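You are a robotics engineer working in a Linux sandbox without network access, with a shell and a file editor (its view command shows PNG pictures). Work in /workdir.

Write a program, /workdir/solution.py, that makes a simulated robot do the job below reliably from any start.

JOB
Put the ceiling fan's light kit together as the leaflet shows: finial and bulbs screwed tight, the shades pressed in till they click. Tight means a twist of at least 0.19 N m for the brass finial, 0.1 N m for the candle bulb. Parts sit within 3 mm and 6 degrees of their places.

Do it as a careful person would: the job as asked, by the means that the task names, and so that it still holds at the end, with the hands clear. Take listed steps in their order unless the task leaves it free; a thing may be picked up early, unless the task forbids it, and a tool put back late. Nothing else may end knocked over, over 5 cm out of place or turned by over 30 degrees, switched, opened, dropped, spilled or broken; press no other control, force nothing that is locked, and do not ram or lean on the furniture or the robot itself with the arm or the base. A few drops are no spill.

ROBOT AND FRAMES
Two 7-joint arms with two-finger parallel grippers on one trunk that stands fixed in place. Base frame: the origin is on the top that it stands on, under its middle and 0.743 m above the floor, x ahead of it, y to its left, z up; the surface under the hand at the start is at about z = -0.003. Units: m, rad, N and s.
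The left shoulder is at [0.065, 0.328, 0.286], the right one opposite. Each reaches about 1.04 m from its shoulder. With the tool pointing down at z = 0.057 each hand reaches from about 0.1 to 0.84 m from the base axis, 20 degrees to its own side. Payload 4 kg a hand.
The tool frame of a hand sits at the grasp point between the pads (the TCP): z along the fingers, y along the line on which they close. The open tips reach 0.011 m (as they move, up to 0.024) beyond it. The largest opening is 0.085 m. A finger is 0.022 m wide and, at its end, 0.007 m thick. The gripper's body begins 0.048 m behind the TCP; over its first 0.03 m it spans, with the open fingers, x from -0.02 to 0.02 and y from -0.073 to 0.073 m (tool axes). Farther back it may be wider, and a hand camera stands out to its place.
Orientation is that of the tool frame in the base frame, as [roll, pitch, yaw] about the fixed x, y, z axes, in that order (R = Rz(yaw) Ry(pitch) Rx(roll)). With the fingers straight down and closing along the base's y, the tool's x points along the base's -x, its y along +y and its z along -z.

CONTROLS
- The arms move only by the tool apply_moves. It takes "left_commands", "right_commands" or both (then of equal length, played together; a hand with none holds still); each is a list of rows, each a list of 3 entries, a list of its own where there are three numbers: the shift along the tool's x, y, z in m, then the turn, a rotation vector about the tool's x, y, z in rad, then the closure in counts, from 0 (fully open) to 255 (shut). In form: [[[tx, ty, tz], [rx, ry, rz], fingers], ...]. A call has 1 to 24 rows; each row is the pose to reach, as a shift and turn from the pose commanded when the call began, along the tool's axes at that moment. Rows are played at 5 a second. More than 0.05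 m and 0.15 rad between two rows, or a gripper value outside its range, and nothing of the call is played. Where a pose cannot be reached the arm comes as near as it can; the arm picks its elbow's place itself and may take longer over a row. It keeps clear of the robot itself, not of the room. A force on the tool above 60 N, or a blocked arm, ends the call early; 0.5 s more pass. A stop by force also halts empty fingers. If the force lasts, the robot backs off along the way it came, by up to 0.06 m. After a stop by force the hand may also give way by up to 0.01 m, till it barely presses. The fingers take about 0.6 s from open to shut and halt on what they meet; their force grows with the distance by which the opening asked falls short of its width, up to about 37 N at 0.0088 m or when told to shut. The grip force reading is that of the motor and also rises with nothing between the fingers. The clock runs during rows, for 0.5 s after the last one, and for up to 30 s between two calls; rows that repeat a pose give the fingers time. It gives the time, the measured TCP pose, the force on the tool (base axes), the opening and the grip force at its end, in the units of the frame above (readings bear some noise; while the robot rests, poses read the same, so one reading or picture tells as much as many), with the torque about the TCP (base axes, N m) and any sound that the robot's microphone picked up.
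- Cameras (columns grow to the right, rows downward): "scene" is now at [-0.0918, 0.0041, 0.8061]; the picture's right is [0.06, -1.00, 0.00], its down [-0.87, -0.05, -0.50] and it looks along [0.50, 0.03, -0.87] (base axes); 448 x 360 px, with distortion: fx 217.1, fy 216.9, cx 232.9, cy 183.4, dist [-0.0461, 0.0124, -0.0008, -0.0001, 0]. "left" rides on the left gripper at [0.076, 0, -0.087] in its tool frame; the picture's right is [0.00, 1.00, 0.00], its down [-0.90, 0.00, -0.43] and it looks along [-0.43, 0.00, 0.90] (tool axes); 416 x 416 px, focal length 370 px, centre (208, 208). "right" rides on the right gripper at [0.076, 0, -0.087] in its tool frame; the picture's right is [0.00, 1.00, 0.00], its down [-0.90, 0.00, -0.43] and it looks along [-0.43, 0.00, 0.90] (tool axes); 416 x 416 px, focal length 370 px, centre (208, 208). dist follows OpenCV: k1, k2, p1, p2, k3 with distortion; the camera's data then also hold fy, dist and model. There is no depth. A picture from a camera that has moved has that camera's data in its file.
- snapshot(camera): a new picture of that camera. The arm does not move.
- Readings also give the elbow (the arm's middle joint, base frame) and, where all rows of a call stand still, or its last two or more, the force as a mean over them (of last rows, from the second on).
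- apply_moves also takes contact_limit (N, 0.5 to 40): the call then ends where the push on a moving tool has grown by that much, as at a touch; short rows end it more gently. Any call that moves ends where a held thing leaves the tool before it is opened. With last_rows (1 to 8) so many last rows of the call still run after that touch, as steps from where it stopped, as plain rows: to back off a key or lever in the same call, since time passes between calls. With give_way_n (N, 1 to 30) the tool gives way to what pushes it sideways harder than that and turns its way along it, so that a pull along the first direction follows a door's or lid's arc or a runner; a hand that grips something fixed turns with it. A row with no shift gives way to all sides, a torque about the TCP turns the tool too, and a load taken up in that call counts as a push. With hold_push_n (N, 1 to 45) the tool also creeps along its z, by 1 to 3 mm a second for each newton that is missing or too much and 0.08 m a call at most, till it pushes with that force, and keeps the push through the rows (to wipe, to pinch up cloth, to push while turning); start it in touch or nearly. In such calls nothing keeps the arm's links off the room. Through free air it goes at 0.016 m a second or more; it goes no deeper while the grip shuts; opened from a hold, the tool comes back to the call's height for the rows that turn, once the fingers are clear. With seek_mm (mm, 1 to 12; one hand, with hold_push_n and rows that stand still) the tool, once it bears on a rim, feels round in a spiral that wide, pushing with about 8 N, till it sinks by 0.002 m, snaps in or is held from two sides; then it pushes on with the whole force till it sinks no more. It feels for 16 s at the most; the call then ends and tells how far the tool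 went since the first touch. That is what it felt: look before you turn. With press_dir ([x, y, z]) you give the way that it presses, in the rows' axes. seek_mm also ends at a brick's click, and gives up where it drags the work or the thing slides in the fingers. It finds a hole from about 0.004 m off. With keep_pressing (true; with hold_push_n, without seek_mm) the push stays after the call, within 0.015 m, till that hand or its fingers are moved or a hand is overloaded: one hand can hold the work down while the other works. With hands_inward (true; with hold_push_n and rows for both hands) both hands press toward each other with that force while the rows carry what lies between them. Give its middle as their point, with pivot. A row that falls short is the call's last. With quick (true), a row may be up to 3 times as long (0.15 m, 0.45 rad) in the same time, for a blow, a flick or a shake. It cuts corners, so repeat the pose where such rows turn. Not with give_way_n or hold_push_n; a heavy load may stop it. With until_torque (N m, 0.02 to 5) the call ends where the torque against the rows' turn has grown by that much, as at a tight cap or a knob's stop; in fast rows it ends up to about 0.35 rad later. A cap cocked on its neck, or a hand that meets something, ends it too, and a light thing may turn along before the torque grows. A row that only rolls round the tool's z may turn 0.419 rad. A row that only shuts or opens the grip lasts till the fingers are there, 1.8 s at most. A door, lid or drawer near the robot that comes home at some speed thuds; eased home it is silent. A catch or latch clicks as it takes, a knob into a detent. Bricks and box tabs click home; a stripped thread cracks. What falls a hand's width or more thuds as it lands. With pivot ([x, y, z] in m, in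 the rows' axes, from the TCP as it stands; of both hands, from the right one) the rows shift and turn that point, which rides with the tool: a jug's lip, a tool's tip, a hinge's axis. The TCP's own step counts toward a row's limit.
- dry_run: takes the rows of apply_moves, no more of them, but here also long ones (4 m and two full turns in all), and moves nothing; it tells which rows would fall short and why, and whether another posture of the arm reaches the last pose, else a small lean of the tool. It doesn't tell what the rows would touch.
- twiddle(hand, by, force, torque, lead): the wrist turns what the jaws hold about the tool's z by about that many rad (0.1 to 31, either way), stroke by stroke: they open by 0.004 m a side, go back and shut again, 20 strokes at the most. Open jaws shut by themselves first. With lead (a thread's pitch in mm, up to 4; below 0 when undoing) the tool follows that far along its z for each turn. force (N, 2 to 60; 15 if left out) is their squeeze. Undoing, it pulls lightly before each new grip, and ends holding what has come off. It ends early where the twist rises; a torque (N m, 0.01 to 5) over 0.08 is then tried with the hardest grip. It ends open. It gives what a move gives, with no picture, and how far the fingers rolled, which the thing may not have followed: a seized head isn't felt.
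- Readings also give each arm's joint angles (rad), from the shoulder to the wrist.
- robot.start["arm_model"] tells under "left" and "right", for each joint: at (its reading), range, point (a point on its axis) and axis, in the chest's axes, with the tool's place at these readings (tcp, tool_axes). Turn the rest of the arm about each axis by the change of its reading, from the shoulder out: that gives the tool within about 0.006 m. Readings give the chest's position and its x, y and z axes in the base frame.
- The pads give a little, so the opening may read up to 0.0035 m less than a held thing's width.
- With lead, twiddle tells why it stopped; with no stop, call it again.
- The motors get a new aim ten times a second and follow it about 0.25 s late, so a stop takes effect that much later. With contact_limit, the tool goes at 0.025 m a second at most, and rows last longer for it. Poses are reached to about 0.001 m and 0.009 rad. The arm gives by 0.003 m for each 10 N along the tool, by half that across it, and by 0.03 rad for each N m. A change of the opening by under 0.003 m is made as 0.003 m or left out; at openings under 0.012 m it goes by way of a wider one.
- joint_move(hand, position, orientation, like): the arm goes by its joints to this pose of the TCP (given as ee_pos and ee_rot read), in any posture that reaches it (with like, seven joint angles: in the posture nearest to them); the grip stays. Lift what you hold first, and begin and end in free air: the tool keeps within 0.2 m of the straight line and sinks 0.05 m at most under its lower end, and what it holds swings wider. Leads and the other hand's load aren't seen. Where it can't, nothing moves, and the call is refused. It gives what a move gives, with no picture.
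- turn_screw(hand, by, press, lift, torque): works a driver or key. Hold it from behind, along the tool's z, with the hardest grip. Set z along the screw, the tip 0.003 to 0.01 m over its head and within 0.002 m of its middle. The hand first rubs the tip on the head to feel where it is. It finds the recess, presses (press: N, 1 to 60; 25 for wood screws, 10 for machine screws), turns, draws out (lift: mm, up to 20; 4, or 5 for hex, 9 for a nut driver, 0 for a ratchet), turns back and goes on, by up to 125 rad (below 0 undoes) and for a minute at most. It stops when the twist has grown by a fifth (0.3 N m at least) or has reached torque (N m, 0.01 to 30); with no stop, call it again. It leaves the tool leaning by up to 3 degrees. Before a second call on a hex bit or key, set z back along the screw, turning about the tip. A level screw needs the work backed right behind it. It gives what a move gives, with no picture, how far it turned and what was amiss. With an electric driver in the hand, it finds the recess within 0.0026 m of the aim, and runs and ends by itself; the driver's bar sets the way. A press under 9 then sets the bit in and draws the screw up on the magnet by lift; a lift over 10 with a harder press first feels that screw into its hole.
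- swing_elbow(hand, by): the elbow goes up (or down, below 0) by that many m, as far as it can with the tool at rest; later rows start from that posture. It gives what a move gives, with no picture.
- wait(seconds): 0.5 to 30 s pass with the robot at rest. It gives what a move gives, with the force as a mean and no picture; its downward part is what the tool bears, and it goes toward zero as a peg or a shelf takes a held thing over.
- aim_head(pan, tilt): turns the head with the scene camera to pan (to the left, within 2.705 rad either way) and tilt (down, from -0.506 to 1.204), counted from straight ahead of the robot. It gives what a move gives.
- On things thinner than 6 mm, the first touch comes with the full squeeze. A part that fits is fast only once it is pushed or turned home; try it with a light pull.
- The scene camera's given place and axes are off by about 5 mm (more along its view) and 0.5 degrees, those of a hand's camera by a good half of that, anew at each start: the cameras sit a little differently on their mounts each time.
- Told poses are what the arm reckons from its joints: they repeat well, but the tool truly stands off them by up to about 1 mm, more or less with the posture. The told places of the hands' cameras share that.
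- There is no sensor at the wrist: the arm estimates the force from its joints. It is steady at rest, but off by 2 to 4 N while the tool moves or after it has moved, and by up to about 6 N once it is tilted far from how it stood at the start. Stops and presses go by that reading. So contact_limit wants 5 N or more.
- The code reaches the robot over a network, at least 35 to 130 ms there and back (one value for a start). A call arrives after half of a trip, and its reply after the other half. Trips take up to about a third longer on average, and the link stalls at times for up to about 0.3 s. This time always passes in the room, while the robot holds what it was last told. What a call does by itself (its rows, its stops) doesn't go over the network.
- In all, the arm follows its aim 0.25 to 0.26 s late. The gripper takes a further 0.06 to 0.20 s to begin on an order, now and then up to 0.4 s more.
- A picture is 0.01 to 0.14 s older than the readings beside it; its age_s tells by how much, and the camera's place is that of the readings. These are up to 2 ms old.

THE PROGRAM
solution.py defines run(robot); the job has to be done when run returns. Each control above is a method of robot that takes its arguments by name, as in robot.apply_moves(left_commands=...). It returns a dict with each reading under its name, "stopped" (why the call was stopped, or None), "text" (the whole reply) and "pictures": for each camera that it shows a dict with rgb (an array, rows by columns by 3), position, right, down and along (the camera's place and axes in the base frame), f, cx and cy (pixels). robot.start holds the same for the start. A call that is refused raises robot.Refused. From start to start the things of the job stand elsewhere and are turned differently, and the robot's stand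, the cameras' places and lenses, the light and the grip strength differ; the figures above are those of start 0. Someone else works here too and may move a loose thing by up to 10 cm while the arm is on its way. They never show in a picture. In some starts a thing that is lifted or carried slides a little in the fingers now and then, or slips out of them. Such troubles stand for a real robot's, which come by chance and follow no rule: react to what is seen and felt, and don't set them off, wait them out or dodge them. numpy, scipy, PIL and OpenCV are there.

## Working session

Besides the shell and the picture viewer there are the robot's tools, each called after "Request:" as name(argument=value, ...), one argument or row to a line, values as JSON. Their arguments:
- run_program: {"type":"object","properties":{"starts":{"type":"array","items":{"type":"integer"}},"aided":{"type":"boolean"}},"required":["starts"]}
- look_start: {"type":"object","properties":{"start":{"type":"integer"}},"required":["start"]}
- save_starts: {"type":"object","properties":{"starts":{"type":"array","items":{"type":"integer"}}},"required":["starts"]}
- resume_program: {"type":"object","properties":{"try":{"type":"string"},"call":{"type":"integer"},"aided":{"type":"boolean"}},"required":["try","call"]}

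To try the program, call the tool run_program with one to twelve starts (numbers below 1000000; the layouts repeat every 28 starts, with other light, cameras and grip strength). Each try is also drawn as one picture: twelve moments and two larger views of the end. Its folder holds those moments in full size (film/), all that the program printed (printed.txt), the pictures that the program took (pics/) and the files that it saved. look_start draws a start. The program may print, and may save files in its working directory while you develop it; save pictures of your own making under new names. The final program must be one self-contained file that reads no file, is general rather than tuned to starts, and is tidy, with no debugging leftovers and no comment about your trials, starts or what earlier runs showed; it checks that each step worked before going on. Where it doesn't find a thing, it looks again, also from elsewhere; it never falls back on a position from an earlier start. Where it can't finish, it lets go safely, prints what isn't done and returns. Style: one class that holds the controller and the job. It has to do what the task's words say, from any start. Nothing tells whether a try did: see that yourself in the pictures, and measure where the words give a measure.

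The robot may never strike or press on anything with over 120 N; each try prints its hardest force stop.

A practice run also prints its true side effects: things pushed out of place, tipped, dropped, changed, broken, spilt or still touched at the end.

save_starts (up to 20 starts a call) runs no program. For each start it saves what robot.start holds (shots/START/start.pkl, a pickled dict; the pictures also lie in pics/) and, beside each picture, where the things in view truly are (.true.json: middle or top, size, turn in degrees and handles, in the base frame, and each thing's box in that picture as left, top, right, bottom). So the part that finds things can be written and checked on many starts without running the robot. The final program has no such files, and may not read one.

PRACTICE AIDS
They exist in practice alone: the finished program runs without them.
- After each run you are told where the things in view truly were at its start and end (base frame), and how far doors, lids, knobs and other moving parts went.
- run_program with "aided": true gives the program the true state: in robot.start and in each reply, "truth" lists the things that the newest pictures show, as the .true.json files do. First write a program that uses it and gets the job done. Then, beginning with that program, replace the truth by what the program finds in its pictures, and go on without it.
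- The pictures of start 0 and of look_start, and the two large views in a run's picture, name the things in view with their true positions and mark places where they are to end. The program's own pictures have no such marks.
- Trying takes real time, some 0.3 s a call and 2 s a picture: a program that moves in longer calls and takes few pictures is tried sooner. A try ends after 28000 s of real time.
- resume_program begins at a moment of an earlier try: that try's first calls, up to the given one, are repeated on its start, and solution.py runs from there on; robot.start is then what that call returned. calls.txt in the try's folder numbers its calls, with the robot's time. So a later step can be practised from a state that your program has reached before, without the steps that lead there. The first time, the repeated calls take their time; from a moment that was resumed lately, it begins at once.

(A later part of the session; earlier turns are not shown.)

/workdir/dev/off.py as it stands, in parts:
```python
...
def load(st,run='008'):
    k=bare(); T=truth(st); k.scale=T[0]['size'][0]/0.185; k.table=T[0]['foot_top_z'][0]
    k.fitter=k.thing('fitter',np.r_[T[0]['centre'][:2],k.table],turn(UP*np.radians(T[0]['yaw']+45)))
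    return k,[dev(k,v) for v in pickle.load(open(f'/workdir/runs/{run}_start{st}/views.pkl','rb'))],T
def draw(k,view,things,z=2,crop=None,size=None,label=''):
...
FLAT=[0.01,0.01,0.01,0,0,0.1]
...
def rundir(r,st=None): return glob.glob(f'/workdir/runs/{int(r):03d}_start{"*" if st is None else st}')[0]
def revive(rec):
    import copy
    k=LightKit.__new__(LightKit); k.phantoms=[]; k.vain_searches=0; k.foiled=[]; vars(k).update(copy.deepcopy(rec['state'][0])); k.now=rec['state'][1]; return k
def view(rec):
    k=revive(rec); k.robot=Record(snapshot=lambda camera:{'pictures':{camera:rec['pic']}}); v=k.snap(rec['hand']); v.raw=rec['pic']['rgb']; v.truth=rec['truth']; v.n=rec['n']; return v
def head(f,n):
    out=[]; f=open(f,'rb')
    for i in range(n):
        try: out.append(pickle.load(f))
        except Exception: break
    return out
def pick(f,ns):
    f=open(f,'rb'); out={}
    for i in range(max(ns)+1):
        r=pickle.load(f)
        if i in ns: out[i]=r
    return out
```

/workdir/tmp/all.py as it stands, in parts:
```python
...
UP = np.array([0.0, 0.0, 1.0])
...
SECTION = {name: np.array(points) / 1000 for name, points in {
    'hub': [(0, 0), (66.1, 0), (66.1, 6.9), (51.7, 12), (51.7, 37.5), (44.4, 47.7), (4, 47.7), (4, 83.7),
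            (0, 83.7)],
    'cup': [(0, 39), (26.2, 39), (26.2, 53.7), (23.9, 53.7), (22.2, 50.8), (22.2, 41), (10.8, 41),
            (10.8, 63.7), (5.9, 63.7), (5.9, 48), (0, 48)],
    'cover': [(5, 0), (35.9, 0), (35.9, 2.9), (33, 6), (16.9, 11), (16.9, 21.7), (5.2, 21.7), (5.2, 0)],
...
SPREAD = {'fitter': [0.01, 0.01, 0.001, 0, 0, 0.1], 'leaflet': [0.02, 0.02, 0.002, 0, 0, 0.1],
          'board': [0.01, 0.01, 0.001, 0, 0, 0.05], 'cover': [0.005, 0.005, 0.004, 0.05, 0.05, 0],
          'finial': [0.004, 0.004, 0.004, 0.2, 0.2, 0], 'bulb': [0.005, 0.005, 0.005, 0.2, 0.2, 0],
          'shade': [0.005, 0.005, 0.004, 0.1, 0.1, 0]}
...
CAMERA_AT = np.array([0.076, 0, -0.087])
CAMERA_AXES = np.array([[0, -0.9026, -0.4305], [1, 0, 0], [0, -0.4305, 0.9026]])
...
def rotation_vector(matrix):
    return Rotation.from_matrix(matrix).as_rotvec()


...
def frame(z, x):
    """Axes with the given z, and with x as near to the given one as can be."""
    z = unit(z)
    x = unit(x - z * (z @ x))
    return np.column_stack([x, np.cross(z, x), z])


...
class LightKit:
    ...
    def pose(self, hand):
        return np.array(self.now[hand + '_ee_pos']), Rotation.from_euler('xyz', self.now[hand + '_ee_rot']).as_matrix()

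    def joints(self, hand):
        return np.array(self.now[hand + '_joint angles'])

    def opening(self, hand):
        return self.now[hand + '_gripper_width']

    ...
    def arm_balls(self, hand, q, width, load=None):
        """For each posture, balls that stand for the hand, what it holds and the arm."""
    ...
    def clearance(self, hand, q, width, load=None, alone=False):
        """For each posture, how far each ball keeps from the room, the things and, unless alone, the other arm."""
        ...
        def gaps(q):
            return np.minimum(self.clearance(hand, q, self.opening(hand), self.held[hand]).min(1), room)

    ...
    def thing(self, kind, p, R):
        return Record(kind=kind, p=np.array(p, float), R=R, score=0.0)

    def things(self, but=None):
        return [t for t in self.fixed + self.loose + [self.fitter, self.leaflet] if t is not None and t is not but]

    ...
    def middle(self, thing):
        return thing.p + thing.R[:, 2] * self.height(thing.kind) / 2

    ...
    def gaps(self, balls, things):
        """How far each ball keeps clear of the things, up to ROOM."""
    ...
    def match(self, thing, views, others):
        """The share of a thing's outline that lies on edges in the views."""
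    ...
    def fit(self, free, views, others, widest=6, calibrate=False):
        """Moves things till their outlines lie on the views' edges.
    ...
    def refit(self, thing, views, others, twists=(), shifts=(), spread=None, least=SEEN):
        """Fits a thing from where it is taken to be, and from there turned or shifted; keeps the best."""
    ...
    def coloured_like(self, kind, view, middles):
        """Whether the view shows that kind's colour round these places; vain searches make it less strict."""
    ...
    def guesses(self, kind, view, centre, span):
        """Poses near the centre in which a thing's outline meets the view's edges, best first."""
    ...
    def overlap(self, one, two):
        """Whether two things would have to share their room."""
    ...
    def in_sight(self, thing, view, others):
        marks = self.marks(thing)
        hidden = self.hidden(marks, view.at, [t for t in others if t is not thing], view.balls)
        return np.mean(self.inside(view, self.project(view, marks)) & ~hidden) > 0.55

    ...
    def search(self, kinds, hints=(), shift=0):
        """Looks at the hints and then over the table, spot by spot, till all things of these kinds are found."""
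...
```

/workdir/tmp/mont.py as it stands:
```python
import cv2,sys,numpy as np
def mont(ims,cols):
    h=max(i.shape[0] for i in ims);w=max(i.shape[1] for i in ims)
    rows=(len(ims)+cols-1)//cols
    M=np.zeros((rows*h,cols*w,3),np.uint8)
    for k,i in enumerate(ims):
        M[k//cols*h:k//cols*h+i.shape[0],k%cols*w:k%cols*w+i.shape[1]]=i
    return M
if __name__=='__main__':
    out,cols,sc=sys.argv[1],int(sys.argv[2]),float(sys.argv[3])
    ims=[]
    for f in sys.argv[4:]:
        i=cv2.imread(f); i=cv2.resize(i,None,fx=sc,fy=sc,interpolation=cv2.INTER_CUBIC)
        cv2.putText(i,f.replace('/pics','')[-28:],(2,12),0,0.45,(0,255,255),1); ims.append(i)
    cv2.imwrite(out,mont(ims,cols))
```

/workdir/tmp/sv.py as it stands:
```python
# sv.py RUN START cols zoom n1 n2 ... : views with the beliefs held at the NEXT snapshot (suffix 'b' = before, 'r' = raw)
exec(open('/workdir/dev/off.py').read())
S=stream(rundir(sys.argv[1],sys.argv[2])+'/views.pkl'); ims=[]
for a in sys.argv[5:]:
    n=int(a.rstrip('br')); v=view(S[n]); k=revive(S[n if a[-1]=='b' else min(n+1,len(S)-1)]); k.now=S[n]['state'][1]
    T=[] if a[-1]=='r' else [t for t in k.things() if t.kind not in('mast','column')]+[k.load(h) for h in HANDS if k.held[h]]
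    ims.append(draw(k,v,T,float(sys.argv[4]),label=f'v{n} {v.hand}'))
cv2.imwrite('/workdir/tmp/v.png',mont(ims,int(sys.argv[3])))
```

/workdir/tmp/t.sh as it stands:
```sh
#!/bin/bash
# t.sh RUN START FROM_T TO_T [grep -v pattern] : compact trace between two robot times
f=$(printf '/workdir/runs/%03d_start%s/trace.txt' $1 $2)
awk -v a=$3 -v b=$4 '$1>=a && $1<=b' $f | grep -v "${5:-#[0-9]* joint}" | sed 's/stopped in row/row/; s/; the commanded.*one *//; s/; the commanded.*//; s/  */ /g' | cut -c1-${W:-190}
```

```bash
cd /workdir; cat > tmp/fm.py <<'E'
exec(open('/workdir/dev/off.py').read())
r,st=sys.argv[1:3]; ns=list(map(int,sys.argv[3:]))
S=pick(rundir(r,st)+'/views.pkl',ns)
for n in ns:
    k=revive(S[n]); v=view(S[n]); f0=k.fitter
    f=k.thing('fitter',f0.p,f0.R); s0=k.match(f,[v],k.things(f0))
    k.fit([(f,SPREAD['fitter'])],[v],k.things(f0),10)
    print(n,'score %.2f -> %.2f'%(s0,k.match(f,[v],k.things(f0))),np.round((f.p-f0.p)*1e3,1),'%.1f deg'%np.degrees(rotation_vector(f.R@f0.R.T)[2]))
E
python3 tmp/fm.py 52 48 49 50 51 52 53; python3 tmp/fm.py 52 54 94 95 96 97 98 106 107
```

```text
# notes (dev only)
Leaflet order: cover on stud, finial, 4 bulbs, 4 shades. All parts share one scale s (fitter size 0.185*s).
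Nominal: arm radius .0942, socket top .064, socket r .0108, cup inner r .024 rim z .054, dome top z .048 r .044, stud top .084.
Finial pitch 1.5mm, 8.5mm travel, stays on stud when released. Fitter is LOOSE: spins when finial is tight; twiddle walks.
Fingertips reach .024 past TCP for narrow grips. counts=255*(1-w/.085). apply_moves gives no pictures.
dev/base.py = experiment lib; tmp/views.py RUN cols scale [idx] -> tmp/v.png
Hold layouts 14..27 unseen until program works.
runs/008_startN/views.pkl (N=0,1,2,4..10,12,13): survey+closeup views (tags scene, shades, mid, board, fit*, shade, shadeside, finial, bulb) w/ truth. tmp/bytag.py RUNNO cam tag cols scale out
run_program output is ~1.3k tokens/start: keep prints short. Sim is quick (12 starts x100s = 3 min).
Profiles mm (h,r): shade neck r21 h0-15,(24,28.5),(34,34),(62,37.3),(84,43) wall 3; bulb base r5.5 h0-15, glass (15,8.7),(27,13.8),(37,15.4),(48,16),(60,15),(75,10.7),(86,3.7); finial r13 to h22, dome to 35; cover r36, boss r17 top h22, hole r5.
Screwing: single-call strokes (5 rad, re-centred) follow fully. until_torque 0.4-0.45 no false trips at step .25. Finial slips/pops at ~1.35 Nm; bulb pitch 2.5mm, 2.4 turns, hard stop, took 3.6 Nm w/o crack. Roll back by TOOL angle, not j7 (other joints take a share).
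Shade pinch (tool tilted 14deg w/ flare, TCP at rim height-2mm, mid-wall r=.0385*s/.984) holds upright; width reads .0041. Seated centre z .082 (s .984, table -.002); on cup rim .092. 29 N via inner-side pinch didn't tip fitter.
Sounds come as reply['heard'] (e.g. 'thud'). 'left_mean force' key exists for still rows. Rows are relative to COMMANDED pose (kept between calls unless stopped); after a press commanded is deeper than measured.
One-sided pinch press up to 44 N: NO click, no retention (1 mm reversible step at 19 N).
SHADE CLICK: release shade, press both sides of rim with fingertips (opening .076 at s=.984, vertical, TCP z .1377 at touch, rim z .1235) -> heard 'snap' at 23 N, 1 mm step. ~1.8 N per mm commanded.
Straight-poke capture only ~1-1.5 mm for cover/finial/bulb. Rim->seated depth: cover 34mm, finial 5mm, bulb 8.3mm. Released on rim => falls (floor!). Fitter didn't tip at 48 N on a socket (self-locking by finger friction).
49 score 0.35 -> 0.75 [-4.8 -1.3  0.6] -1.1 deg
50 score 0.62 -> 0.71 [-1.1  0.4  0.4] 0.2 deg
51 score 0.37 -> 0.72 [ 0.4  3.8 -0.4] -0.0 deg
52 score 0.36 -> 0.65 [ 0.   2.8 -0.4] 0.1 deg
53 score 0.15 -> 0.17 [-0.8 -0.6  0. ] 3.9 deg
94 score 0.45 -> 0.71 [ 1.5  0.5 -0.1] -1.1 deg
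95 score 0.68 -> 0.71 [0.  0.7 0.1] -0.0 deg
96 score 0.66 -> 0.69 [-0.5  0.   0.5] 0.1 deg
97 score 0.64 -> 0.65 [0.1 0.5 0.5] -0.0 deg
98 score 0.16 -> 0.25 [-4.1  1.6  0.1] -5.0 deg
106 score 0.71 -> 0.71 [0.  0.  0.3] -0.0 deg
107 score 0.19 -> 0.28 [ 0.4 -1.4 -1.8] -1.0 deg
```

```bash
cd /workdir && sed -n '208,213p' runs/052_start48/calls.txt | cut -c1-260; sed -n '509,513p' runs/052_start54/calls.txt | cut -c1-260; grep '^209 \|^20[678] ' runs/052_start48/joints.txt | cut -c1-200;  grep '^47[2345] \|^509 ' runs/052_start54/joints.txt | cut -c1-200; cat > tmp/jd.py <<'E'
import glob,re,numpy as np,pickle
rows=[]
for d in sorted(glob.glob('runs/052_start*')+glob.glob('runs/049_start*')):
    try: L=open(d+'/trace.txt').read().splitlines()
    except: continue
    J={int(l.split()[0]):np.array(re.search(r'\[(.*?)\]',l).group(1).split(),float) for l in open(d+'/joints.txt')}
    q={};t0=0;c0=0
    for l in L:
        m=re.match(r'\s*(\S+)\s+(\S+)\s+#(\d+) (\w+) (\w) ',l)
        if 'snap ' in l: t0,c0=float(l.split()[0]),float(l.split()[1])
        if not m: continue
        t,c,n,kind,h=float(m[1]),float(m[2]),int(m[3]),m[4],m[5]
        q1=J[n] if kind=='apply' else np.array(re.search(r' q\[(.*?)\]',l).group(1).split(),float)
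        if kind=='joint' and h in q and c-c0<=1: rows.append((d[5:],n,h,t-t0,q[h],q1))
        q[h]=q1;t0,c0=t,c
pickle.dump(rows,open('tmp/jd.pkl','wb'))
import cv2
im=np.full((700,900,3),255,np.uint8)
for r in rows:
    x=np.abs(r[5]-r[4]).max(); sp=(r[0],r[1]) in(('052_start48',210),('052_start54',476),('052_start54',477),('052_start54',510),('052_start54',511))
    cv2.circle(im,(int(x*150),700-int(r[3]*35)),5 if sp else 1,(0,0,255) if sp else (0,0,0),-1)
for i in range(7): cv2.line(im,(i*150,0),(i*150,700),(200,200,200))
for i in range(0,20,5): cv2.line(im,(0,700-i*35),(900,700-i*35),(200,200,200))
cv2.imwrite('tmp/v.png',im); print(len(rows))
E
python3 tmp/jd.py
```

```text
208 562.7 s apply_moves
209 564.3 s apply_moves
210 574.6 s joint_move
211 581.0 s joint_move
212 582.4 s apply_moves
213 582.5 s snapshot
509 1344.1 s apply_moves
510 1350.0 s joint_move
511 1354.0 s joint_move
512 1354.1 s snapshot
513 1355.3 s apply_moves
206 l [ 0.12   0.873  0.005  1.534 -0.518  1.121 -0.695] [0.3811, 0.2969, 0.5559] [-0.34  -0.406 -0.848] ["left joints allow a turn about the tool's z of: [5.061, -2.793]"]
207 l [ 0.143  0.929 -0.019  1.588 -0.557  1.007 -0.665] [0.394, 0.287, 0.538] [-0.337 -0.413 -0.846] ["left joints allow a turn about the tool's z of: [5.061, -2.793]"]
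208 l [ 0.143  0.929 -0.019  1.588 -0.555  1.007 -0.665] [0.394, 0.287, 0.538] [-0.337 -0.413 -0.846] ["left joints allow a turn about the tool's z of: [5.061, -2.793]"]
209 l [ 0.152  0.815 -0.005  1.578 -0.531  1.117 -0.73 ] [0.3629, 0.2891, 0.5751] [-0.337 -0.411 -0.847] ["left joints allow a turn about the tool's z of: [5.061, -2.618]"]
472 r [0.482 1.201 0.01  0.653 0.337 1.524 0.599] [0.4099, -0.153, 0.438] [-0.037 -0.402 -0.915] ["right joints allow a turn about the tool's z of: [4.014, -2.618]"]
473 r [0.457 1.223 0.01  0.744 0.339 1.414 0.585] [0.417, -0.1601, 0.4288] [-0.046 -0.397 -0.917] ["right joints allow a turn about the tool's z of: [4.014, -2.618]"]
474 r [0.457 1.223 0.01  0.744 0.339 1.414 0.585] [0.417, -0.1601, 0.4288] [-0.046 -0.397 -0.917] ["right joints allow a turn about the tool's z of: [4.014, -2.618]"]
475 r [0.456 1.15  0.007 0.707 0.337 1.517 0.621] [0.4067, -0.1661, 0.458] [-0.046 -0.396 -0.917] ["right joints allow a turn about the tool's z of: [4.014, -2.618]"]
509 r [ 1.286  1.035  0.028  1.419  1.044  1.463 -2.489] [0.1669, 0.0159, 0.501] [ 0.737 -0.56  -0.379] ["right joints allow a turn about the tool's z of: [1.222, -5.585]"]
4689
```

View /workdir/tmp/v.png

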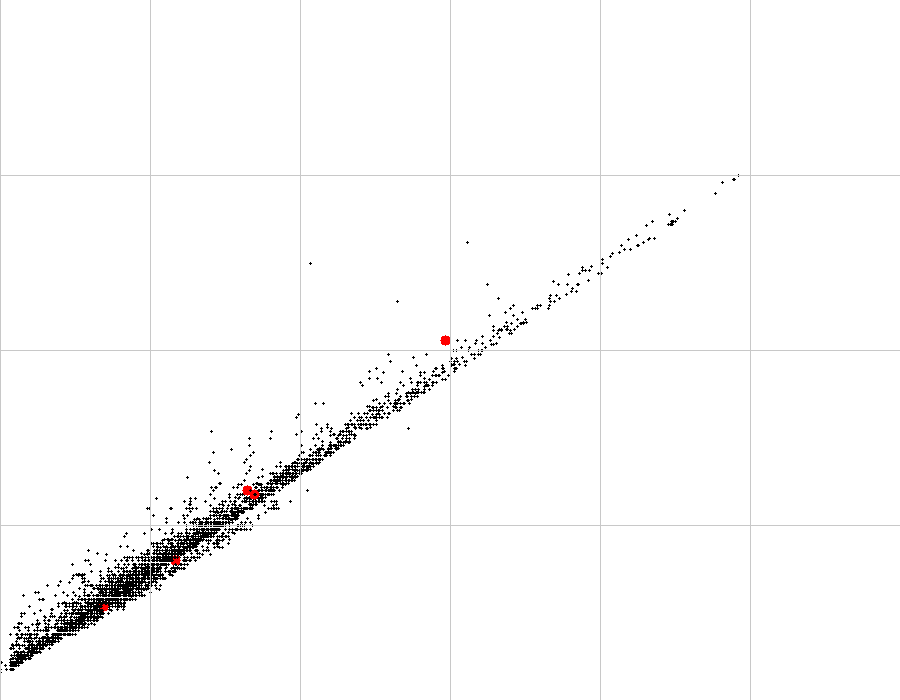

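```bash
cd /workdir && cat > tmp/pc.py <<'E'
exec(open('/workdir/dev/off.py').read())
rows={(r[0],r[1]):r for r in pickle.load(open('tmp/jd.pkl','rb'))}
def show(run,st,n,view,qq=None,h=None):
    S=pick(rundir(run,st)+'/views.pkl',[view]); k=revive(S[view])
    if qq is None: r=rows[('%03d_start%d'%(run,st),n)]; h=r[2]; qq=r[4:6]
    q=np.linspace(*qq,21); w=k.opening(h)
    b=k.arm_balls(h,q,w,k.held[h])
    g=k.gaps(b,[k.fitter]); c=k.clearance(h,q,w,k.held[h],alone=True)
    print(st,n,'fitter',np.round(g.min(1)*1e3).astype(int),'ball',g.min(0).argmin(),'of',g.shape[1]); print('     all   ',np.round(c.min(1)*1e3).astype(int),c[0].argmin())
show(52,48,207,53,[[0.12,0.873,0.005,1.534,-0.518,1.121,-0.695],[0.143,0.929,-0.019,1.588,-0.555,1.007,-0.665]],'left')
show(52,48,209,53,[[0.143,0.929,-0.019,1.588,-0.555,1.007,-0.665],[0.152,0.815,-0.005,1.578,-0.531,1.117,-0.73]],'left')
for n in (210,211):
    r=rows[('052_start48',n)]; show(52,48,n,53,r[4:6],{'l':'left','r':'right'}[r[2]])
for n,v in ((476,98),(477,98),(478,98),(508,107),(510,107),(511,107)):
    r=rows.get(('052_start54',n))
    if r: show(52,54,n,v,r[4:6],{'l':'left','r':'right'}[r[2]])
E
python3 tmp/pc.py
```

```text
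48 207 fitter [ 4  3  2  1 -1 -2 -3 -4 -5 -5 -4 -2  0  2  4  4  5  6  8 10 11] ball 69 of 135
     all    [ 4  3  2  1 -1 -2 -3 -4 -5 -5 -4 -2  0  2  4  4  4  2  0 -2 -4] 69
48 209 fitter [11  8  5  2 -1 -4 -4 -5 -6 -6 -6 -6 -6 -6 -4 -3 -3 -3 -1  2  4] ball 81 of 135
     all    [-4 -1  2  2 -1 -4 -4 -5 -6 -6 -6 -6 -6 -6 -4 -3 -3 -3 -1  2  4] 89
48 210 fitter [ 4  9 14 20 24 25 25 25 25 25 25 25 25 25 25 25 25 25 25 25 25] ball 65 of 135
     all    [ 4  9 14 20 24 25 25 25 25 25 25 25 25 25 25 25 25 25 25 25 25] 65
48 211 fitter [25 25 25 25 25 25 25 25 25 25 25 25 25 25 25 25 25 25 25 25 25] ball 0 of 69
     all    [25 25 25 25 25 25 25 25 25 25 25 25 25 25 25 10 15  8 14 23 25] 0
54 476 fitter [-5 -2  1  4  7 10 13 18 22 25 25 25 25 25 25 25 25 25 25 25 25] ball 91 of 135
     all    [-5 -2  1  4  7 10 13 18 22 25 25 25 25 25 25 25 25 25 25 25 25] 91
54 477 fitter [25 25 25 25 25 25 25 25 25 25 25 25 25 25 25 25 25 25 25 25 25] ball 0 of 135
     all    [25 25 25 25 25 25 25 25 25 25 25 25 25 25 25 25 25 25 25 25 25] 0
54 478 fitter [25 25 25 25 25 25 25 25 25 25 25 25 25 25 25 25 25 25 25 25 25] ball 0 of 69
     all    [25 25 25 25 25 25 25 25 25 25 25 25 25 25 25 25 25 25 25 25 25] 0
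54 508 fitter [25 25 25 25 25 25 25 25 25 25 25 25 25 25 25 25 25 25 25 25 25] ball 0 of 69
     all    [25 25 25 25 25 25 25 25 25 25 25 25 25 25 25 25 25 25 25 25 25] 0
54 510 fitter [25 25  4  6 16 17 24 24  0  5 21 25 25 25 25 25 25 25 25 25 25] ball 0 of 69
     all    [ 1 20  4  6 -1  2 24 24  0  5 21 25 25 25 25 25 25 25 25 25 25] 50
54 511 fitter [25 25 25 25 25 25 25 25 25 25 25 25 25 25 25 25 25 25 25 25 25] ball 0 of 69
     all    [25 25 25 25 25 25 25 25 25 25 25 25 25 25 25 25 25 25 25 25 25] 0
```

```bash
cd /workdir && W=170 tmp/t.sh 52 82 1538 1600 '#[0-9]* joint\|refit\|plans\|withdraw\|apply.*w0.08'; echo; W=170 tmp/t.sh 52 151 1410 1470 '#[0-9]* joint\|refit\|plans\|withdraw\|apply.*w0.08'; echo;  W=150 tmp/t.sh 52 48 1228 1246 '#[0-9]* joint\|withdraw\|apply.*w0.08'; W=150 tmp/t.sh 52 48 1330 1339 '#[0-9]* joint\|withdraw\|apply.*w0.08'
```

```text
1541.4 167 snap left v119 [ 0.304 -0.075 0.268] [ 0.91 -0.3 -0.3 ]
1541.4 167 snap right v120 [ 0.598 -0.079 0.315] [-0.02 -0.47 -0.88]
1541.4 168 fitter <fitter [ 0.5575 -0.0994 0.0436] [0.8 0.6 0. ] 0.69> [v118 v119 v120] [-0.1 0.1 -0.3] [ 0.1 -0.1 -0. ] [0. 0. 0.]
1541.4 169 measure_load right [v118 v119 v120] -> <shade [ 0.6133 -0.1747 0.1884] [ 0. -0.01 1. ] 0.76>
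1544.3 169 #594 apply r [0.5783, -0.1559, 0.2212] F[0.3, 0.1, -0.9] M0.06 w0.0041 rows1 
1544.3 169 off [-0.4 -0.6 -0.4]
1545.0 169 #595 apply r [0.5801, -0.155, 0.2173] F[-1.5, -0.6, -2.4] M0.14 w0.0041 rows1 
1545.0 169 off [ 1.4 0.3 -0.3]
1548.7 169 #596 apply r [0.5776, -0.1557, 0.1381] F[-0.7, -3.0, -1.3] M0.12 w0.0041 rows16 
1548.7 169 off [-1.1 -0.3 0.4]
1550.7 169 #597 apply r [0.5793, -0.1554, 0.1202] F[-0.6, -0.9, 1.9] M-0.02 w0.0041 rows7 
1550.7 169 off [ 0.6 -0. 1.5]
1550.7 169 has_dropped <shade [ 0.6146 -0.1761 0.079 ] [0. 0. 1.] 0.00> 3 -> True
1550.7 169 snap left v121 [ 0.304 -0.074 0.268] [ 0.91 -0.3 -0.3 ]
1550.7 170 fitter <fitter [ 0.5578 -0.0992 0.0431] [0.8 0.6 0. ] 0.69> [v121] [-0. -0. -0.1]
1550.7 170 gauge <shade [ 0.6146 -0.1759 0.0795] [0. 0. 1.] 0.72> 3 [v121] -> True
1550.7 170 has_dropped <shade [ 0.6146 -0.1759 0.0795] [0. 0. 1.] 0.72> 3 -> True
1550.7 170 >let_go right 0.0150
1552.2 170 #599 apply r [0.5784, -0.1554, 0.1196] F[-2.6, -0.5, 0.8] M0.0 w0.0151 rows2 
1553.5 170 #600 apply r [0.566, -0.1477, 0.1772] F[0.8, -0.3, -2.8] M-0.1 w0.0148 rows4 
1553.5 170 snap left v122 [ 0.304 -0.074 0.268] [ 0.91 -0.3 -0.3 ]
1553.5 170 fitter <fitter [ 0.5577 -0.0992 0.0432] [0.8 0.6 0. ] 0.68> [v122] [ 0. -0. -0.1]
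1553.5 170 gauge <shade [ 0.6145 -0.1758 0.0878] [-0. 0.02 1. ] 0.18> 3 [v122] -> False
1553.5 170 !set_in RuntimeError('the shade did not stay in its seat')
1553.5 170 >take_stock
1571.3 170 snap right v123 [ 0.438 -0.098 0.487] [ 0.27 0. -0.96]
1577.5 170 snap right v124 [ 0.69 -0.279 0.444] [-0.29 0.4 -0.87]
1587.6 171 snap right v125 [ 0.449 -0.293 0.206] [ 0.69 0.5 -0.53]
1596.2 171 snap right v126 [ 0.71 -0.104 0.287] [-0.4 -0.29 -0.87]
1599.4 172 fitter <fitter [ 0.5574 -0.0991 0.0429] [0.8 0.6 0. ] 0.66> [v125 v126] [ 0.2 -0.1 -0.1] [-0.2 0.1 -0. ]
1599.4 172 gauge <shade [ 0.614 -0.1757 0.079 ] [0. 0. 1.] 0.77> 3 [v125 v126] -> True
1599.4 172 has_dropped <shade [ 0.614 -0.1757 0.079 ] [0. 0. 1.] 0.77> 3 -> True
1599.4 172 STEP at call 616 scale 1.011 table -0.0074
1599.4 172 >press shade 3

1410.5 134 #551 apply l [0.6229, 0.0457, 0.2205] F[-0.5, -0.1, -0.9] M-0.14 w0.0053 rows1 
1410.5 134 off [-0. -0.8 0.2]
1411.3 134 #552 apply l [0.6235, 0.0475, 0.2161] F[-0.4, -1.9, 0.1] M0.19 w0.0053 rows1 
1411.3 134 off [ 0.5 1. -0.2]
1415.1 134 #553 apply l [0.6221, 0.0463, 0.1375] F[1.0, -0.8, 0.2] M-0.03 w0.0053 rows16 
1415.1 134 off [-0.9 -0.2 -0.6]
1417.1 134 #554 apply l [0.6237, 0.0464, 0.1213] F[0.8, 0.4, 2.9] M-0.08 w0.0053 rows7 
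1417.1 134 off [ 0.7 -0.1 1.8]
1417.1 134 has_dropped <shade [0.6083 0.0091 0.0807] [ 0. -0. 1.] 0.00> 3 -> True
1417.1 134 snap right v114 [ 0.608 -0.215 0.305] [ 0. 0.85 -0.52]
1417.1 134 fitter <fitter [0.5461 0.0798 0.0465] [0.75 0.66 0. ] 0.65> [v114] [ 0. -0. -0.]
1417.1 134 gauge <shade [0.6076 0.0089 0.081 ] [0.01 0. 1. ] 0.78> 3 [v114] -> True
1417.1 134 has_dropped <shade [0.6076 0.0089 0.081 ] [0.01 0. 1. ] 0.78> 3 -> True
1417.1 134 >let_go left 0.0150
1418.7 134 #556 apply l [0.6238, 0.0466, 0.1201] F[1.0, 0.1, 0.8] M-0.06 w0.0148 rows2 
1420.0 134 #557 apply l [0.6292, 0.0604, 0.1783] F[2.1, -1.7, -0.7] M-0.06 w0.0148 rows4 
1420.0 134 snap right v115 [ 0.608 -0.215 0.305] [ 0. 0.85 -0.52]
1420.0 134 fitter <fitter [0.5466 0.078 0.0461] [0.77 0.64 0. ] 0.53> [v115] [-0. 0. 0.]
1420.0 135 gauge <shade [0.6067 0.0062 0.1707] [0.01 0.01 1. ] 0.13> 3 [v115] -> False
1420.0 135 !set_in RuntimeError('the shade did not stay in its seat')
1420.0 135 >take_stock
1434.0 135 snap left v116 [0.584 0.19 0.49 ] [-0.08 -0.26 -0.96]
1438.1 135 snap left v117 [ 0.477 -0.137 0.446] [ 0.15 0.47 -0.87]
1450.0 136 snap left v118 [0.441 0.125 0.208] [ 0.69 -0.5 -0.52]
1458.6 136 snap left v119 [0.743 0.103 0.254] [-0.56 -0.41 -0.72]
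1462.2 136 fitter <fitter [0.5468 0.0772 0.0466] [0.77 0.64 0. ] 0.69> [v118 v119] [ 0.3 0.3 -0.2] [-0.3 -0.3 0.1]
1462.2 137 gauge <shade [0.607 0.0054 0.0814] [-0. 0. 1.] 0.79> 3 [v118 v119] -> True
1462.2 137 has_dropped <shade [0.607 0.0054 0.0814] [-0. 0. 1.] 0.79> 3 -> True
1462.2 137 STEP at call 573 scale 0.990 table -0.0037
1462.2 137 >press shade 3
1467.8 137 #575 apply l [0.6058, 0.0044, 0.2051] F[1.9, -1.6, -2.0] M0.08 w0.0407 rows2 
1467.8 137 snap left v120 [ 0.66 -0.05 0.292] [-0.3 0.3 -0.9]
1467.8 137 fitter <fitter [0.5474 0.0777 0.0468] [0.77 0.64 0. ] 0.71> [v120] [-0. -0. -0.1]
1469.4 137 #577 apply l [0.6069, 0.0061, 0.1648] F[0.8, 0.1, 1.2] M0.03 w0.0407 rows2 

1229.0 141 #451 apply l [0.3234, 0.118, 0.1101] F[-0.4, 0.0, -0.7] M0.04 w0.0368 rows2 
1235.3 141 snap left v102 [0.339 0.167 0.192] [ 0.03 0.03 -1. ]
1235.3 141 refit <bulb [0.3408 0.1689 0.0157] [0.76 0.65 0.05] 0.61> [v100 v101 v102] True
1236.3 141 #454 apply l [0.3615, 0.1853, 0.0697] F[-1.1, -3.0, 1.7] M-0.03 w0.0368 rows1 
1236.3 141 off [ 0.2 -1.2 0.3]
1238.7 141 #455 apply l [0.3522, 0.1785, 0.0402] F[-0.4, -0.9, 3.2] M0.19 w0.0368 rows10 row 9 (left hand): the force on the tool changed by as much a
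1238.7 141 off [ 3.9 3.1 12.4]
1239.8 141 #456 apply l [0.3596, 0.1884, 0.0694] F[0.2, -1.8, 0.8] M-0.03 w0.0368 rows2 
1242.2 141 #457 apply l [0.3511, 0.1811, 0.0398] F[1.3, 0.2, 1.4] M-0.03 w0.0368 rows10 row 9 (left hand): the force on the tool changed by as much as
1242.2 141 off [ 4.1 4.2 12. ]
1243.2 141 #458 apply l [0.3628, 0.1849, 0.0698] F[0.7, -0.5, 1.6] M0.03 w0.0368 rows2 
1245.7 141 #459 apply l [0.3531, 0.1761, 0.04] F[-0.1, -1.3, 2.8] M-0.03 w0.0368 rows10 row 9 (left hand): the force on the tool changed by as much as
1245.7 141 off [ 3.5 2.2 12.2]
1245.7 141 !fetch RuntimeError('the fingers did not get round the bulb')
1245.7 141 >take_stock
1245.7 141 >let_go left 0.0368
1332.3 164 snap left v109 [0.438 0.239 0.151] [-0.52 -0.39 -0.76]
1332.3 164 refit <bulb [0.3423 0.1674 0.0167] [0.78 0.62 0.04] 0.61> [v107 v108 v109] True
1333.3 164 #484 apply l [0.3874, 0.2042, 0.0388] F[2.8, -2.8, 2.4] M-0.32 w0.0363 rows1 
1335.7 164 #485 apply l [0.3553, 0.1779, 0.0215] F[1.6, -2.9, 4.1] M-0.33 w0.0363 rows9 
1336.9 164 #486 apply l [0.3553, 0.1779, 0.0215] F[1.5, -2.7, 4.4] M-0.31 w0.0271 rows2 
1338.7 164 #487 apply l [0.3551, 0.1776, 0.0822] F[-0.9, -1.7, 3.4] M-0.09 w0.0 rows5 row 5 (left hand): the held thing left the tool
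1338.7 164 !move RuntimeError('the bulb is not between the fingers')
1338.7 164 !fetch RuntimeError('the bulb is not between the fingers')
1338.7 164 >take_stock
1338.7 164 >let_go left 0.0100
```

```bash
cd /workdir && grep 'board' runs/052_start48/trace.txt | sed 's/  */ /g' | cut -c1-110 | awk '$1<1400' | tail -22; python3 tmp/sv.py 52 48 3 1.2 100 101 102
```

```text
 97.3 26 found <board [ 0.2977 0.1882 -0.0013] [ 1. -0.05 0. ] 0.72>
 97.3 26 found <board [ 0.2956 0.1432 -0.0015] [-1. 0.05 0. ] 0.58>
 149.7 45 refit <board [ 0.2989 0.1868 -0.0011] [ 1. -0.04 0. ] 0.72> [v14 v15] True
 252.8 59 refit <board [ 0.2996 0.1889 -0.0017] [ 1. -0.05 0. ] 0.78> [v26 v27] True
1168.7 126 refit <board [ 0.2966 0.1905 -0. ] [ 1. -0.05 0. ] 0.58> [v95 v96] True
1197.5 128 refit <board [ 0.2968 0.1899 -0.0018] [ 1. -0.05 0. ] 0.62> [v98 v99] True
1218.3 132 refit <board [ 0.2968 0.1899 -0.0018] [ 1. -0.05 0. ] 0.62> [v100 v101] False
1218.3 136 found no board
1218.3 140 found no board
1277.1 151 found <board [ 0.2987 0.186 -0.0005] [ 1. -0.05 0. ] 0.60>
1310.3 155 refit <board [ 0.2987 0.186 -0.0005] [ 1. -0.05 0. ] 0.60> [v107 v108] False
1310.3 159 found no board
1310.3 163 found no board
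1381.9 174 found <board [ 0.2763 0.1784 -0.0011] [ 1. -0.05 0. ] 0.77>
1381.9 174 found <board [ 0.2737 0.1335 -0.0016] [-1. 0.06 0. ] 0.61>
```

View /workdir/tmp/v.png

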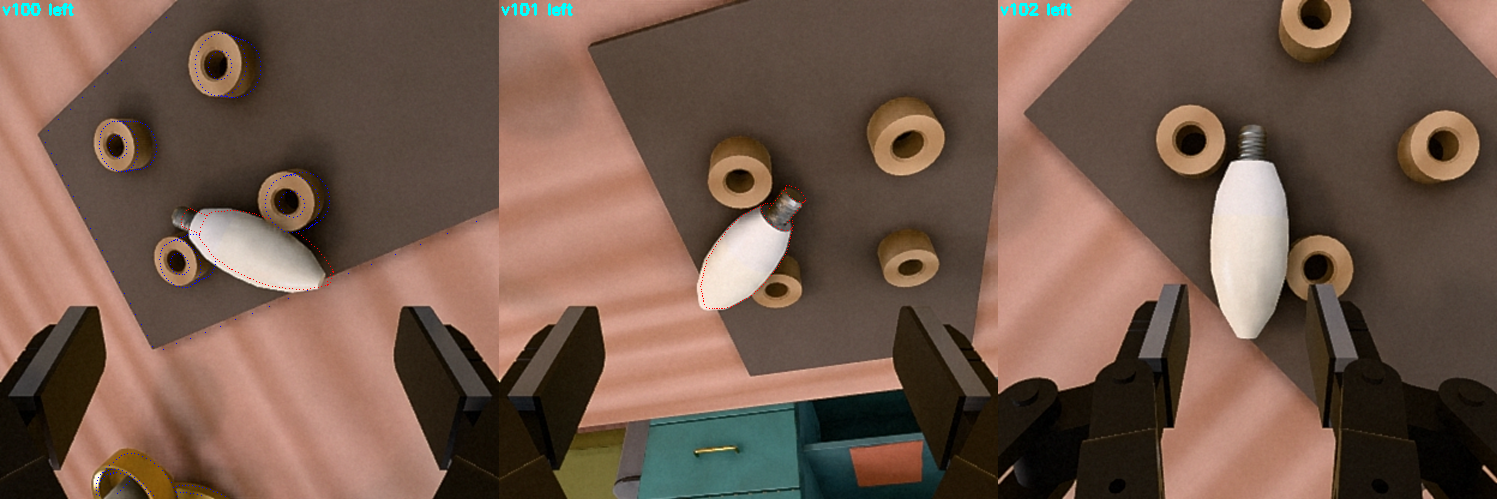

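```bash
cd /workdir && cat > tmp/cal.py <<'E'
exec(open('/workdir/dev/off.py').read())
from multiprocessing import Pool
def one(d):
    n0=4 if int(d.split('/')[-1][:3])>=52 else 3
    S=head(d+'/views.pkl',n0+7)
    if len(S)<n0+7: return d[-11:]
    k=revive(S[-1]); V=[view(r) for r in S[:-1]]
    if k.fitter is None: return d[-11:]
    sc=lambda:np.round([100*k.match(k.fitter,[v],k.fixed) for v in V[n0:]]).astype(int)
    a=sc(); m0=np.r_[k.mount['left'],k.mount['right']]; s0=k.scale
    k.fit([(k.fitter,FLAT)],V,k.fixed,10,calibrate=True)
    b=sc(); m1=np.r_[k.mount['left'],k.mount['right']]
    return '%12s %s %s dm %.1f ds %.3f mount %s'%(d.split('/')[-1],a,b,1e3*np.abs(m1-m0).max(),k.scale-s0,np.round(m0*1e3).astype(int))
with Pool(4) as P: print(*P.map(one,sorted(sum([glob.glob('/workdir/runs/%03d_start*/views.pkl'%int(r)) and [os.path.dirname(f) for f in glob.glob('/workdir/runs/%03d_start*/views.pkl'%int(r))] for r in sys.argv[1:]],[]))),sep='\n')
E
nproc; python3 tmp/cal.py 49 52
```

```text
2
 049_start18 [71 77 70 68 80 73] [71 78 70 68 80 73] dm 0.0 ds 0.000 mount [ 0  0 -2 -7  6  4  1  5 -2  0  5  1]
 049_start19 [71 80 69 62 73 69] [71 80 69 62 73 69] dm 0.1 ds 0.000 mount [ 0  1 -2  3 -7  4  1  0  0  3 -3  3]
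 049_start20 [74 77 70 75 78 72] [74 78 70 75 78 72] dm 0.0 ds 0.000 mount [ 0  0 10 -3 -3 -3  1  0  1  1 -2  0]
 049_start21 [69 76 63 61 76 67] [69 76 63 61 76 67] dm 0.1 ds 0.000 mount [ 0 -1 -3 -3  4  2  0  0  1  1  2  0]
 049_start22 [60 71 65 64 77 71] [60 71 65 63 77 72] dm 0.1 ds -0.000 mount [ 0 -2 -4 -1  4  3  1 -3  0  3  1  3]
 049_start23 [73 76 71 71 77 68] [72 76 71 71 77 68] dm 0.1 ds 0.000 mount [ 0  2  1 -3 -3 -2 -1  1  0 -2  4  4]
 049_start24 [68 72 69 71 77 79] [68 72 69 71 77 79] dm 0.1 ds -0.000 mount [ 3  2  7  4  4  0 -1  2 -1  3 -2  2]
 049_start25 [57 69 70 66 76 68] [57 69 70 66 76 68] dm 0.1 ds -0.000 mount [-1  3 -4  5  4  6 -6  2 -5  0 -1  5]
 049_start26 [75 77 77 79 79 73] [75 77 77 79 79 74] dm 0.0 ds 0.000 mount [ 1  3 -2  2  2 -3 -1 -1  3  6 -3  2]
 049_start42 [66 73 65 71 77 64] [66 73 65 71 77 64] dm 0.1 ds 0.000 mount [-1  2  4  4  1  4 -1  0 -5 -2 -1  6]
 049_start43 [58 67 63 67 72 57] [58 67 63 67 72 57] dm 0.2 ds 0.000 mount [-1  2  2  2  2  2 -3  0  0 -1  1  5]
052_start110 [76 79 76 67 71 67] [76 79 76 68 71 67] dm 0.1 ds 0.000 mount [-2  3  3  0 -1  1  0  0  3  5 -6  5]
052_start138 [72 77 71 70 75 69] [72 77 71 70 75 69] dm 0.1 ds -0.000 mount [ 1 -3  4  1 -5  0  1 -2 -3 -2 -9  0]
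052_start151 [66 72 65 72 81 74] [66 72 65 72 81 74] dm 0.1 ds -0.000 mount [-3  1 -1 -3 -7 -4  3  3  3  0 -7  0]
052_start166 [72 78 72 77 78 75] [72 78 72 77 78 75] dm 0.0 ds -0.000 mount [ 1  1  4  1  1 -2  0  0  4 -4 -1 -3]
 052_start26 [74 79 72 77 77 74] [74 79 72 77 77 74] dm 0.0 ds 0.000 mount [ 1  2 -2  1  1 -3 -1 -2  3  6 -3  3]
 052_start45 [68 75 68 73 80 74] [68 75 68 73 80 74] dm 0.1 ds 0.000 mount [ 3 -1  0 -1 -5  0 -1 -1  3  3 -2 -1]
 052_start48 [56 78 61 75 76 66] [56 78 61 75 76 66] dm 0.1 ds 0.000 mount [-1  3 -6  4 -1 -4  0  1  3 -2  2  1]
 052_start54 [69 76 74 74 77 71] [69 75 74 74 77 71] dm 0.1 ds 0.000 mount [-1  2 -4  1  2  1 -2 -3  0  3  0  2]
 052_start55 [68 76 67 72 80 72] [68 76 67 72 80 72] dm 0.0 ds -0.000 mount [ 1  2  0 -3 -6  1 -2  2 -2  3 -3  2]
 052_start68 [67 74 67 72 78 76] [67 74 68 72 78 76] dm 0.0 ds 0.000 mount [ 0  0  2  1 -3  2  0  2  0 -1  3  1]
 052_start82 [76 79 75 70 76 71] [76 78 74 70 76 71] dm 0.0 ds 0.000 mount [ 1 -1  6  6  2 -6  2  2 -2  1  2  5]
```

```bash
cd /workdir && cat > tmp/cal2.py <<'E'
exec(open('/workdir/dev/off.py').read())
r,st=sys.argv[1:3]; ns=list(map(int,sys.argv[3:]))
S=pick(rundir(r,st)+'/views.pkl',ns)
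for n in ns:
    k=revive(S[max(n,10) if n>=10 else 10]); v=view(S[n]); f0=k.fitter
    f=k.thing('fitter',f0.p,f0.R); s0=k.match(f,[v],k.things(f0))
    k.fit([(f,[0.01,0.01,0.01,0.02,0.02,0.1])],[v],k.things(f0),10)
    pic=S[n]['pic']; k.now=S[n]['state'][1]; p,R=k.pose(v.hand)
    print(n,v.hand,'age',pic.get('age_s'),'f',v.f,'score %.2f -> %.2f'%(s0,k.match(f,[v],k.things(f0))),np.round((k.middle(f)-k.middle(f0))*1e3,1),'cam',np.round((k.middle(f)-k.middle(f0))@v.axes*1e3,1),'settle',np.round((v.at-p-R@CAMERA_AT)*1e3,1),np.round(rotation_vector(v.axes@(R@CAMERA_AXES).T)*1e3,1))
E
python3 tmp/cal2.py 52 48 4 5 6 7 8 9 10 48 49 50 51 52
```

```text
4 left age 0.046 f 370.5 score 0.56 -> 0.71 [-1.6 -0.6 -1. ] cam [-0.9  1.   1.4] settle [0.8 0.6 0.3] [ 1.  -1.2  1.1]
5 left age 0.04 f 370.5 score 0.78 -> 0.78 [-0.2 -0.1 -0.2] cam [ 0.2 -0.1  0.2] settle [ 0.2 -1.   0.4] [0.1 0.5 0.7]
6 left age 0.034 f 370.5 score 0.61 -> 0.75 [-1.2  0.3 -0.5] cam [ 0.3 -1.1 -0.8] settle [-1.   0.   0.3] [ 0.1  0.7 -0.2]
7 right age 0.049 f 370.5 score 0.75 -> 0.76 [ 0.3 -0.3  0.2] cam [-0.3 -0.1 -0.4] settle [-0.3 -0.4 -0.9] [ 0.3 -0.5 -0. ]
8 right age 0.036 f 370.5 score 0.76 -> 0.83 [0.7 0.3 0.1] cam [ 0.6 -0.4 -0.2] settle [ 0.8  0.2 -0.4] [0.7 0.3 0. ]
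9 right age 0.047 f 370.5 score 0.66 -> 0.81 [ 1.3 -0.7  0.5] cam [-0.2  1.2  1. ] settle [-0.   0.8 -0.7] [ 1.1 -0.8  1.3]
10 left age 0.041 f 370.5 score 0.63 -> 0.81 [-1.7  0.4 -0. ] cam [1.5 0.7 0.5] settle [ 0.5 -0.8  0.6] [-0.1  0.6  0.8]
48 left age 0.033 f 370.5 score 0.39 -> 0.68 [-2.9  0.3 -0.2] cam [-1.   2.3  1.5] settle [ 0.9  0.3 -0.2] [-0.5 -0.2  1.4]
49 left age 0.015 f 370.5 score 0.35 -> 0.76 [-4.9 -1.   0.8] cam [-2.  -4.2 -2.2] settle [-1.2  0.3  0.1] [-0.2 -0.2  1.1]
50 left age 0.032 f 370.5 score 0.62 -> 0.72 [-1.5  0.5  0.7] cam [-0.4 -1.2 -1.2] settle [-0.6  0.7  0.4] [-0.1 -0.5  0.8]
51 left age 0.026 f 370.5 score 0.37 -> 0.72 [ 0.2  3.6 -1. ] cam [-2.8 -2.3 -0.9] settle [0.9 0.2 0.1] [-0.  -1.4  0.9]
52 left age 0.046 f 370.5 score 0.36 -> 0.66 [-0.   2.7 -0.5] cam [-1.7 -1.5 -1.6] settle [ 0.7  0.9 -0.4] [ 0.8 -0.5  0.6]
```

```bash
cd /workdir && cat > tmp/tr.py <<'E'
exec(open('/workdir/dev/off.py').read())
import re
for d in sorted(sum([glob.glob('/workdir/runs/%03d_start*/trace.txt'%int(r)) for r in sys.argv[1:]],[])):
    C=[re.search(r'refit <(\w+) \[(.*?)\] \[(.*?)\] (\S+)> \[v(\d+) v(\d+)\] False',l) for l in open(d)]; C=[m for m in C if m and m[1]!='fitter']
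    if not C: continue
    S=pick(d.replace('trace.txt','views.pkl'),[int(m[i]) for m in C for i in (5,6)])
    for m in C:
        k=revive(S[int(m[6])]); V=[view(S[int(m[i])]) for i in (5,6)]; p=np.array(m[2].split(),float)
        T=[t for t in k.loose if t.kind==m[1] and np.linalg.norm(k.middle(t)-p)<0.002]
        if not T: continue
        t=T[0]; o=k.things(t); W=k.fit([(t,SPREAD[t.kind])],V,o,6 if t.kind in SECTION else 10)
        a,b=k.match(t,V,o),k.match(t,W,o)
        if b>0.3: print(d.split('/')[-2],m[1],p,'v'+m[5],'was',m[4],'%.2f trued %.2f'%(a,b),'moved %.1f'%(1e3*np.linalg.norm(k.middle(t)-p)),'dist %.2f'%np.linalg.norm(V[0].at-p))
E
python3 tmp/tr.py 49 52
```

```text
049_start26 finial [ 0.7353 -0.1652  0.0063] v17 was 0.49 0.32 trued 0.33 moved 2.3 dist 0.45
049_start43 shade [0.7957 0.1799 0.0297] v132 was 0.00 0.39 trued 0.39 moved 2.0 dist 0.22
052_start110 finial [ 0.7755 -0.1946  0.0122] v113 was 0.54 0.41 trued 0.41 moved 2.7 dist 0.20
052_start110 finial [ 0.3552 -0.0026  0.0057] v128 was 0.00 0.31 trued 0.31 moved 1.8 dist 0.20
052_start138 bulb [ 0.8157 -0.1312  0.015 ] v35 was 0.79 0.41 trued 0.41 moved 1.8 dist 0.46
052_start138 bulb [ 0.8309 -0.1304  0.0144] v49 was 0.75 0.37 trued 0.36 moved 5.0 dist 0.46
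052_start138 finial [ 0.7829 -0.2     0.0108] v51 was 0.55 0.44 trued 0.44 moved 0.6 dist 0.20
052_start48 board [ 0.2968  0.1899 -0.0018] v100 was 0.62 0.43 trued 0.69 moved 1.4 dist 0.23
052_start48 board [ 0.2987  0.186  -0.0005] v107 was 0.60 0.40 trued 0.69 moved 3.0 dist 0.23
052_start48 shade [0.7556 0.2321 0.038 ] v127 was 0.76 0.44 trued 0.85 moved 1.0 dist 0.22
052_start48 shade [0.8982 0.0507 0.0408] v139 was 0.74 0.44 trued 0.44 moved 3.1 dist 0.22
052_start48 shade [0.8981 0.0517 0.0382] v165 was 0.75 0.44 trued 0.74 moved 1.5 dist 0.22
052_start82 bulb [ 0.7261 -0.1263  0.0144] v31 was 0.71 0.31 trued 0.32 moved 4.7 dist 0.43
052_start82 finial [ 0.3559 -0.0044  0.0057] v43 was 0.00 0.39 trued 0.40 moved 1.8 dist 0.20
```

```bash
cd /workdir && cat > tmp/ff.py <<'E'
exec(open('/workdir/dev/off.py').read())
ims=[]
for st,ns in ((110,(12,13)),(166,(12,13))):
    S=pick(rundir(52,st)+'/views.pkl',list(ns)+[ns[1]+1]); k=revive(S[ns[1]+1]); V=[view(S[n]) for n in ns]
    true=np.array([0.7625,-0.197,0.011]); R=frame(np.array([0.7,0.71,0]),UP)
    t=k.thing('finial',true-R[:,2]*0.0175,R); k.refit(t,V,k.things(),least=0); print(st,'true score',t.score,[k.match(t,[v],k.things()) for v in V],[k.coloured_like('finial',v,k.middle(t)[None]) for v in V],[k.in_sight(t,v,k.things()) for v in V],[o.kind for o in k.things() if k.overlap(t,o)])
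    for v in V:
        G=k.guesses('finial',v,np.array([0.8,-0.2,0]),0.24)
        print('  ',len(G),[(i,np.round(g.R[:2,2],1)) for i,g in enumerate(G) if np.linalg.norm(k.middle(g)-true)<0.012][:6],np.round([k.middle(g)[:2] for g in G[:3]],2).tolist())
        ims.append(draw(k,v,[t],4,(true,0.09),450))
cv2.imwrite('tmp/v.png',mont(ims,4))
E
python3 tmp/ff.py
```

```text
110 true score 0.4937193372640604 [0.5018576632600369, 0.42779958947567276] [array([False]), array([False])] [np.True_, np.True_] []
   696 [(11, array([0.8, 0.6])), (18, array([0.9, 0.4])), (33, array([-0.5, -0.9])), (35, array([-0.8, -0.6])), (37, array([-0.7, -0.7])), (47, array([0.5, 0.9]))] [[0.62, -0.12], [0.81, -0.18], [0.73, -0.32]]
   1301 [(9, array([0.9, 0.4])), (11, array([0.7, 0.7])), (16, array([-0.5, -0.9])), (22, array([-0.3, -1. ])), (25, array([0.8, 0.6])), (32, array([-0.7, -0.7]))] [[0.61, 0.01], [0.61, 0.01], [0.61, 0.0]]
166 true score 0.6129175799121297 [0.604596531631216, 0.5502817232443282] [array([ True]), array([ True])] [np.True_, np.True_] []
   1431 [(4, array([0.7, 0.7])), (5, array([0.8, 0.6])), (8, array([0.5, 0.9])), (21, array([0.9, 0.4])), (26, array([-0.7, -0.7])), (34, array([0., 0.]))] [[0.74, -0.17], [0.82, -0.18], [0.81, -0.26]]
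   2209 [(23, array([0.7, 0.7])), (25, array([0.8, 0.6])), (32, array([-0.5, -0.9])), (41, array([-0.7, -0.7])), (44, array([-0.8, -0.6])), (46, array([-0.9, -0.4]))] [[0.61, -0.14], [0.62, 0.01], [0.62, -0.14]]
```

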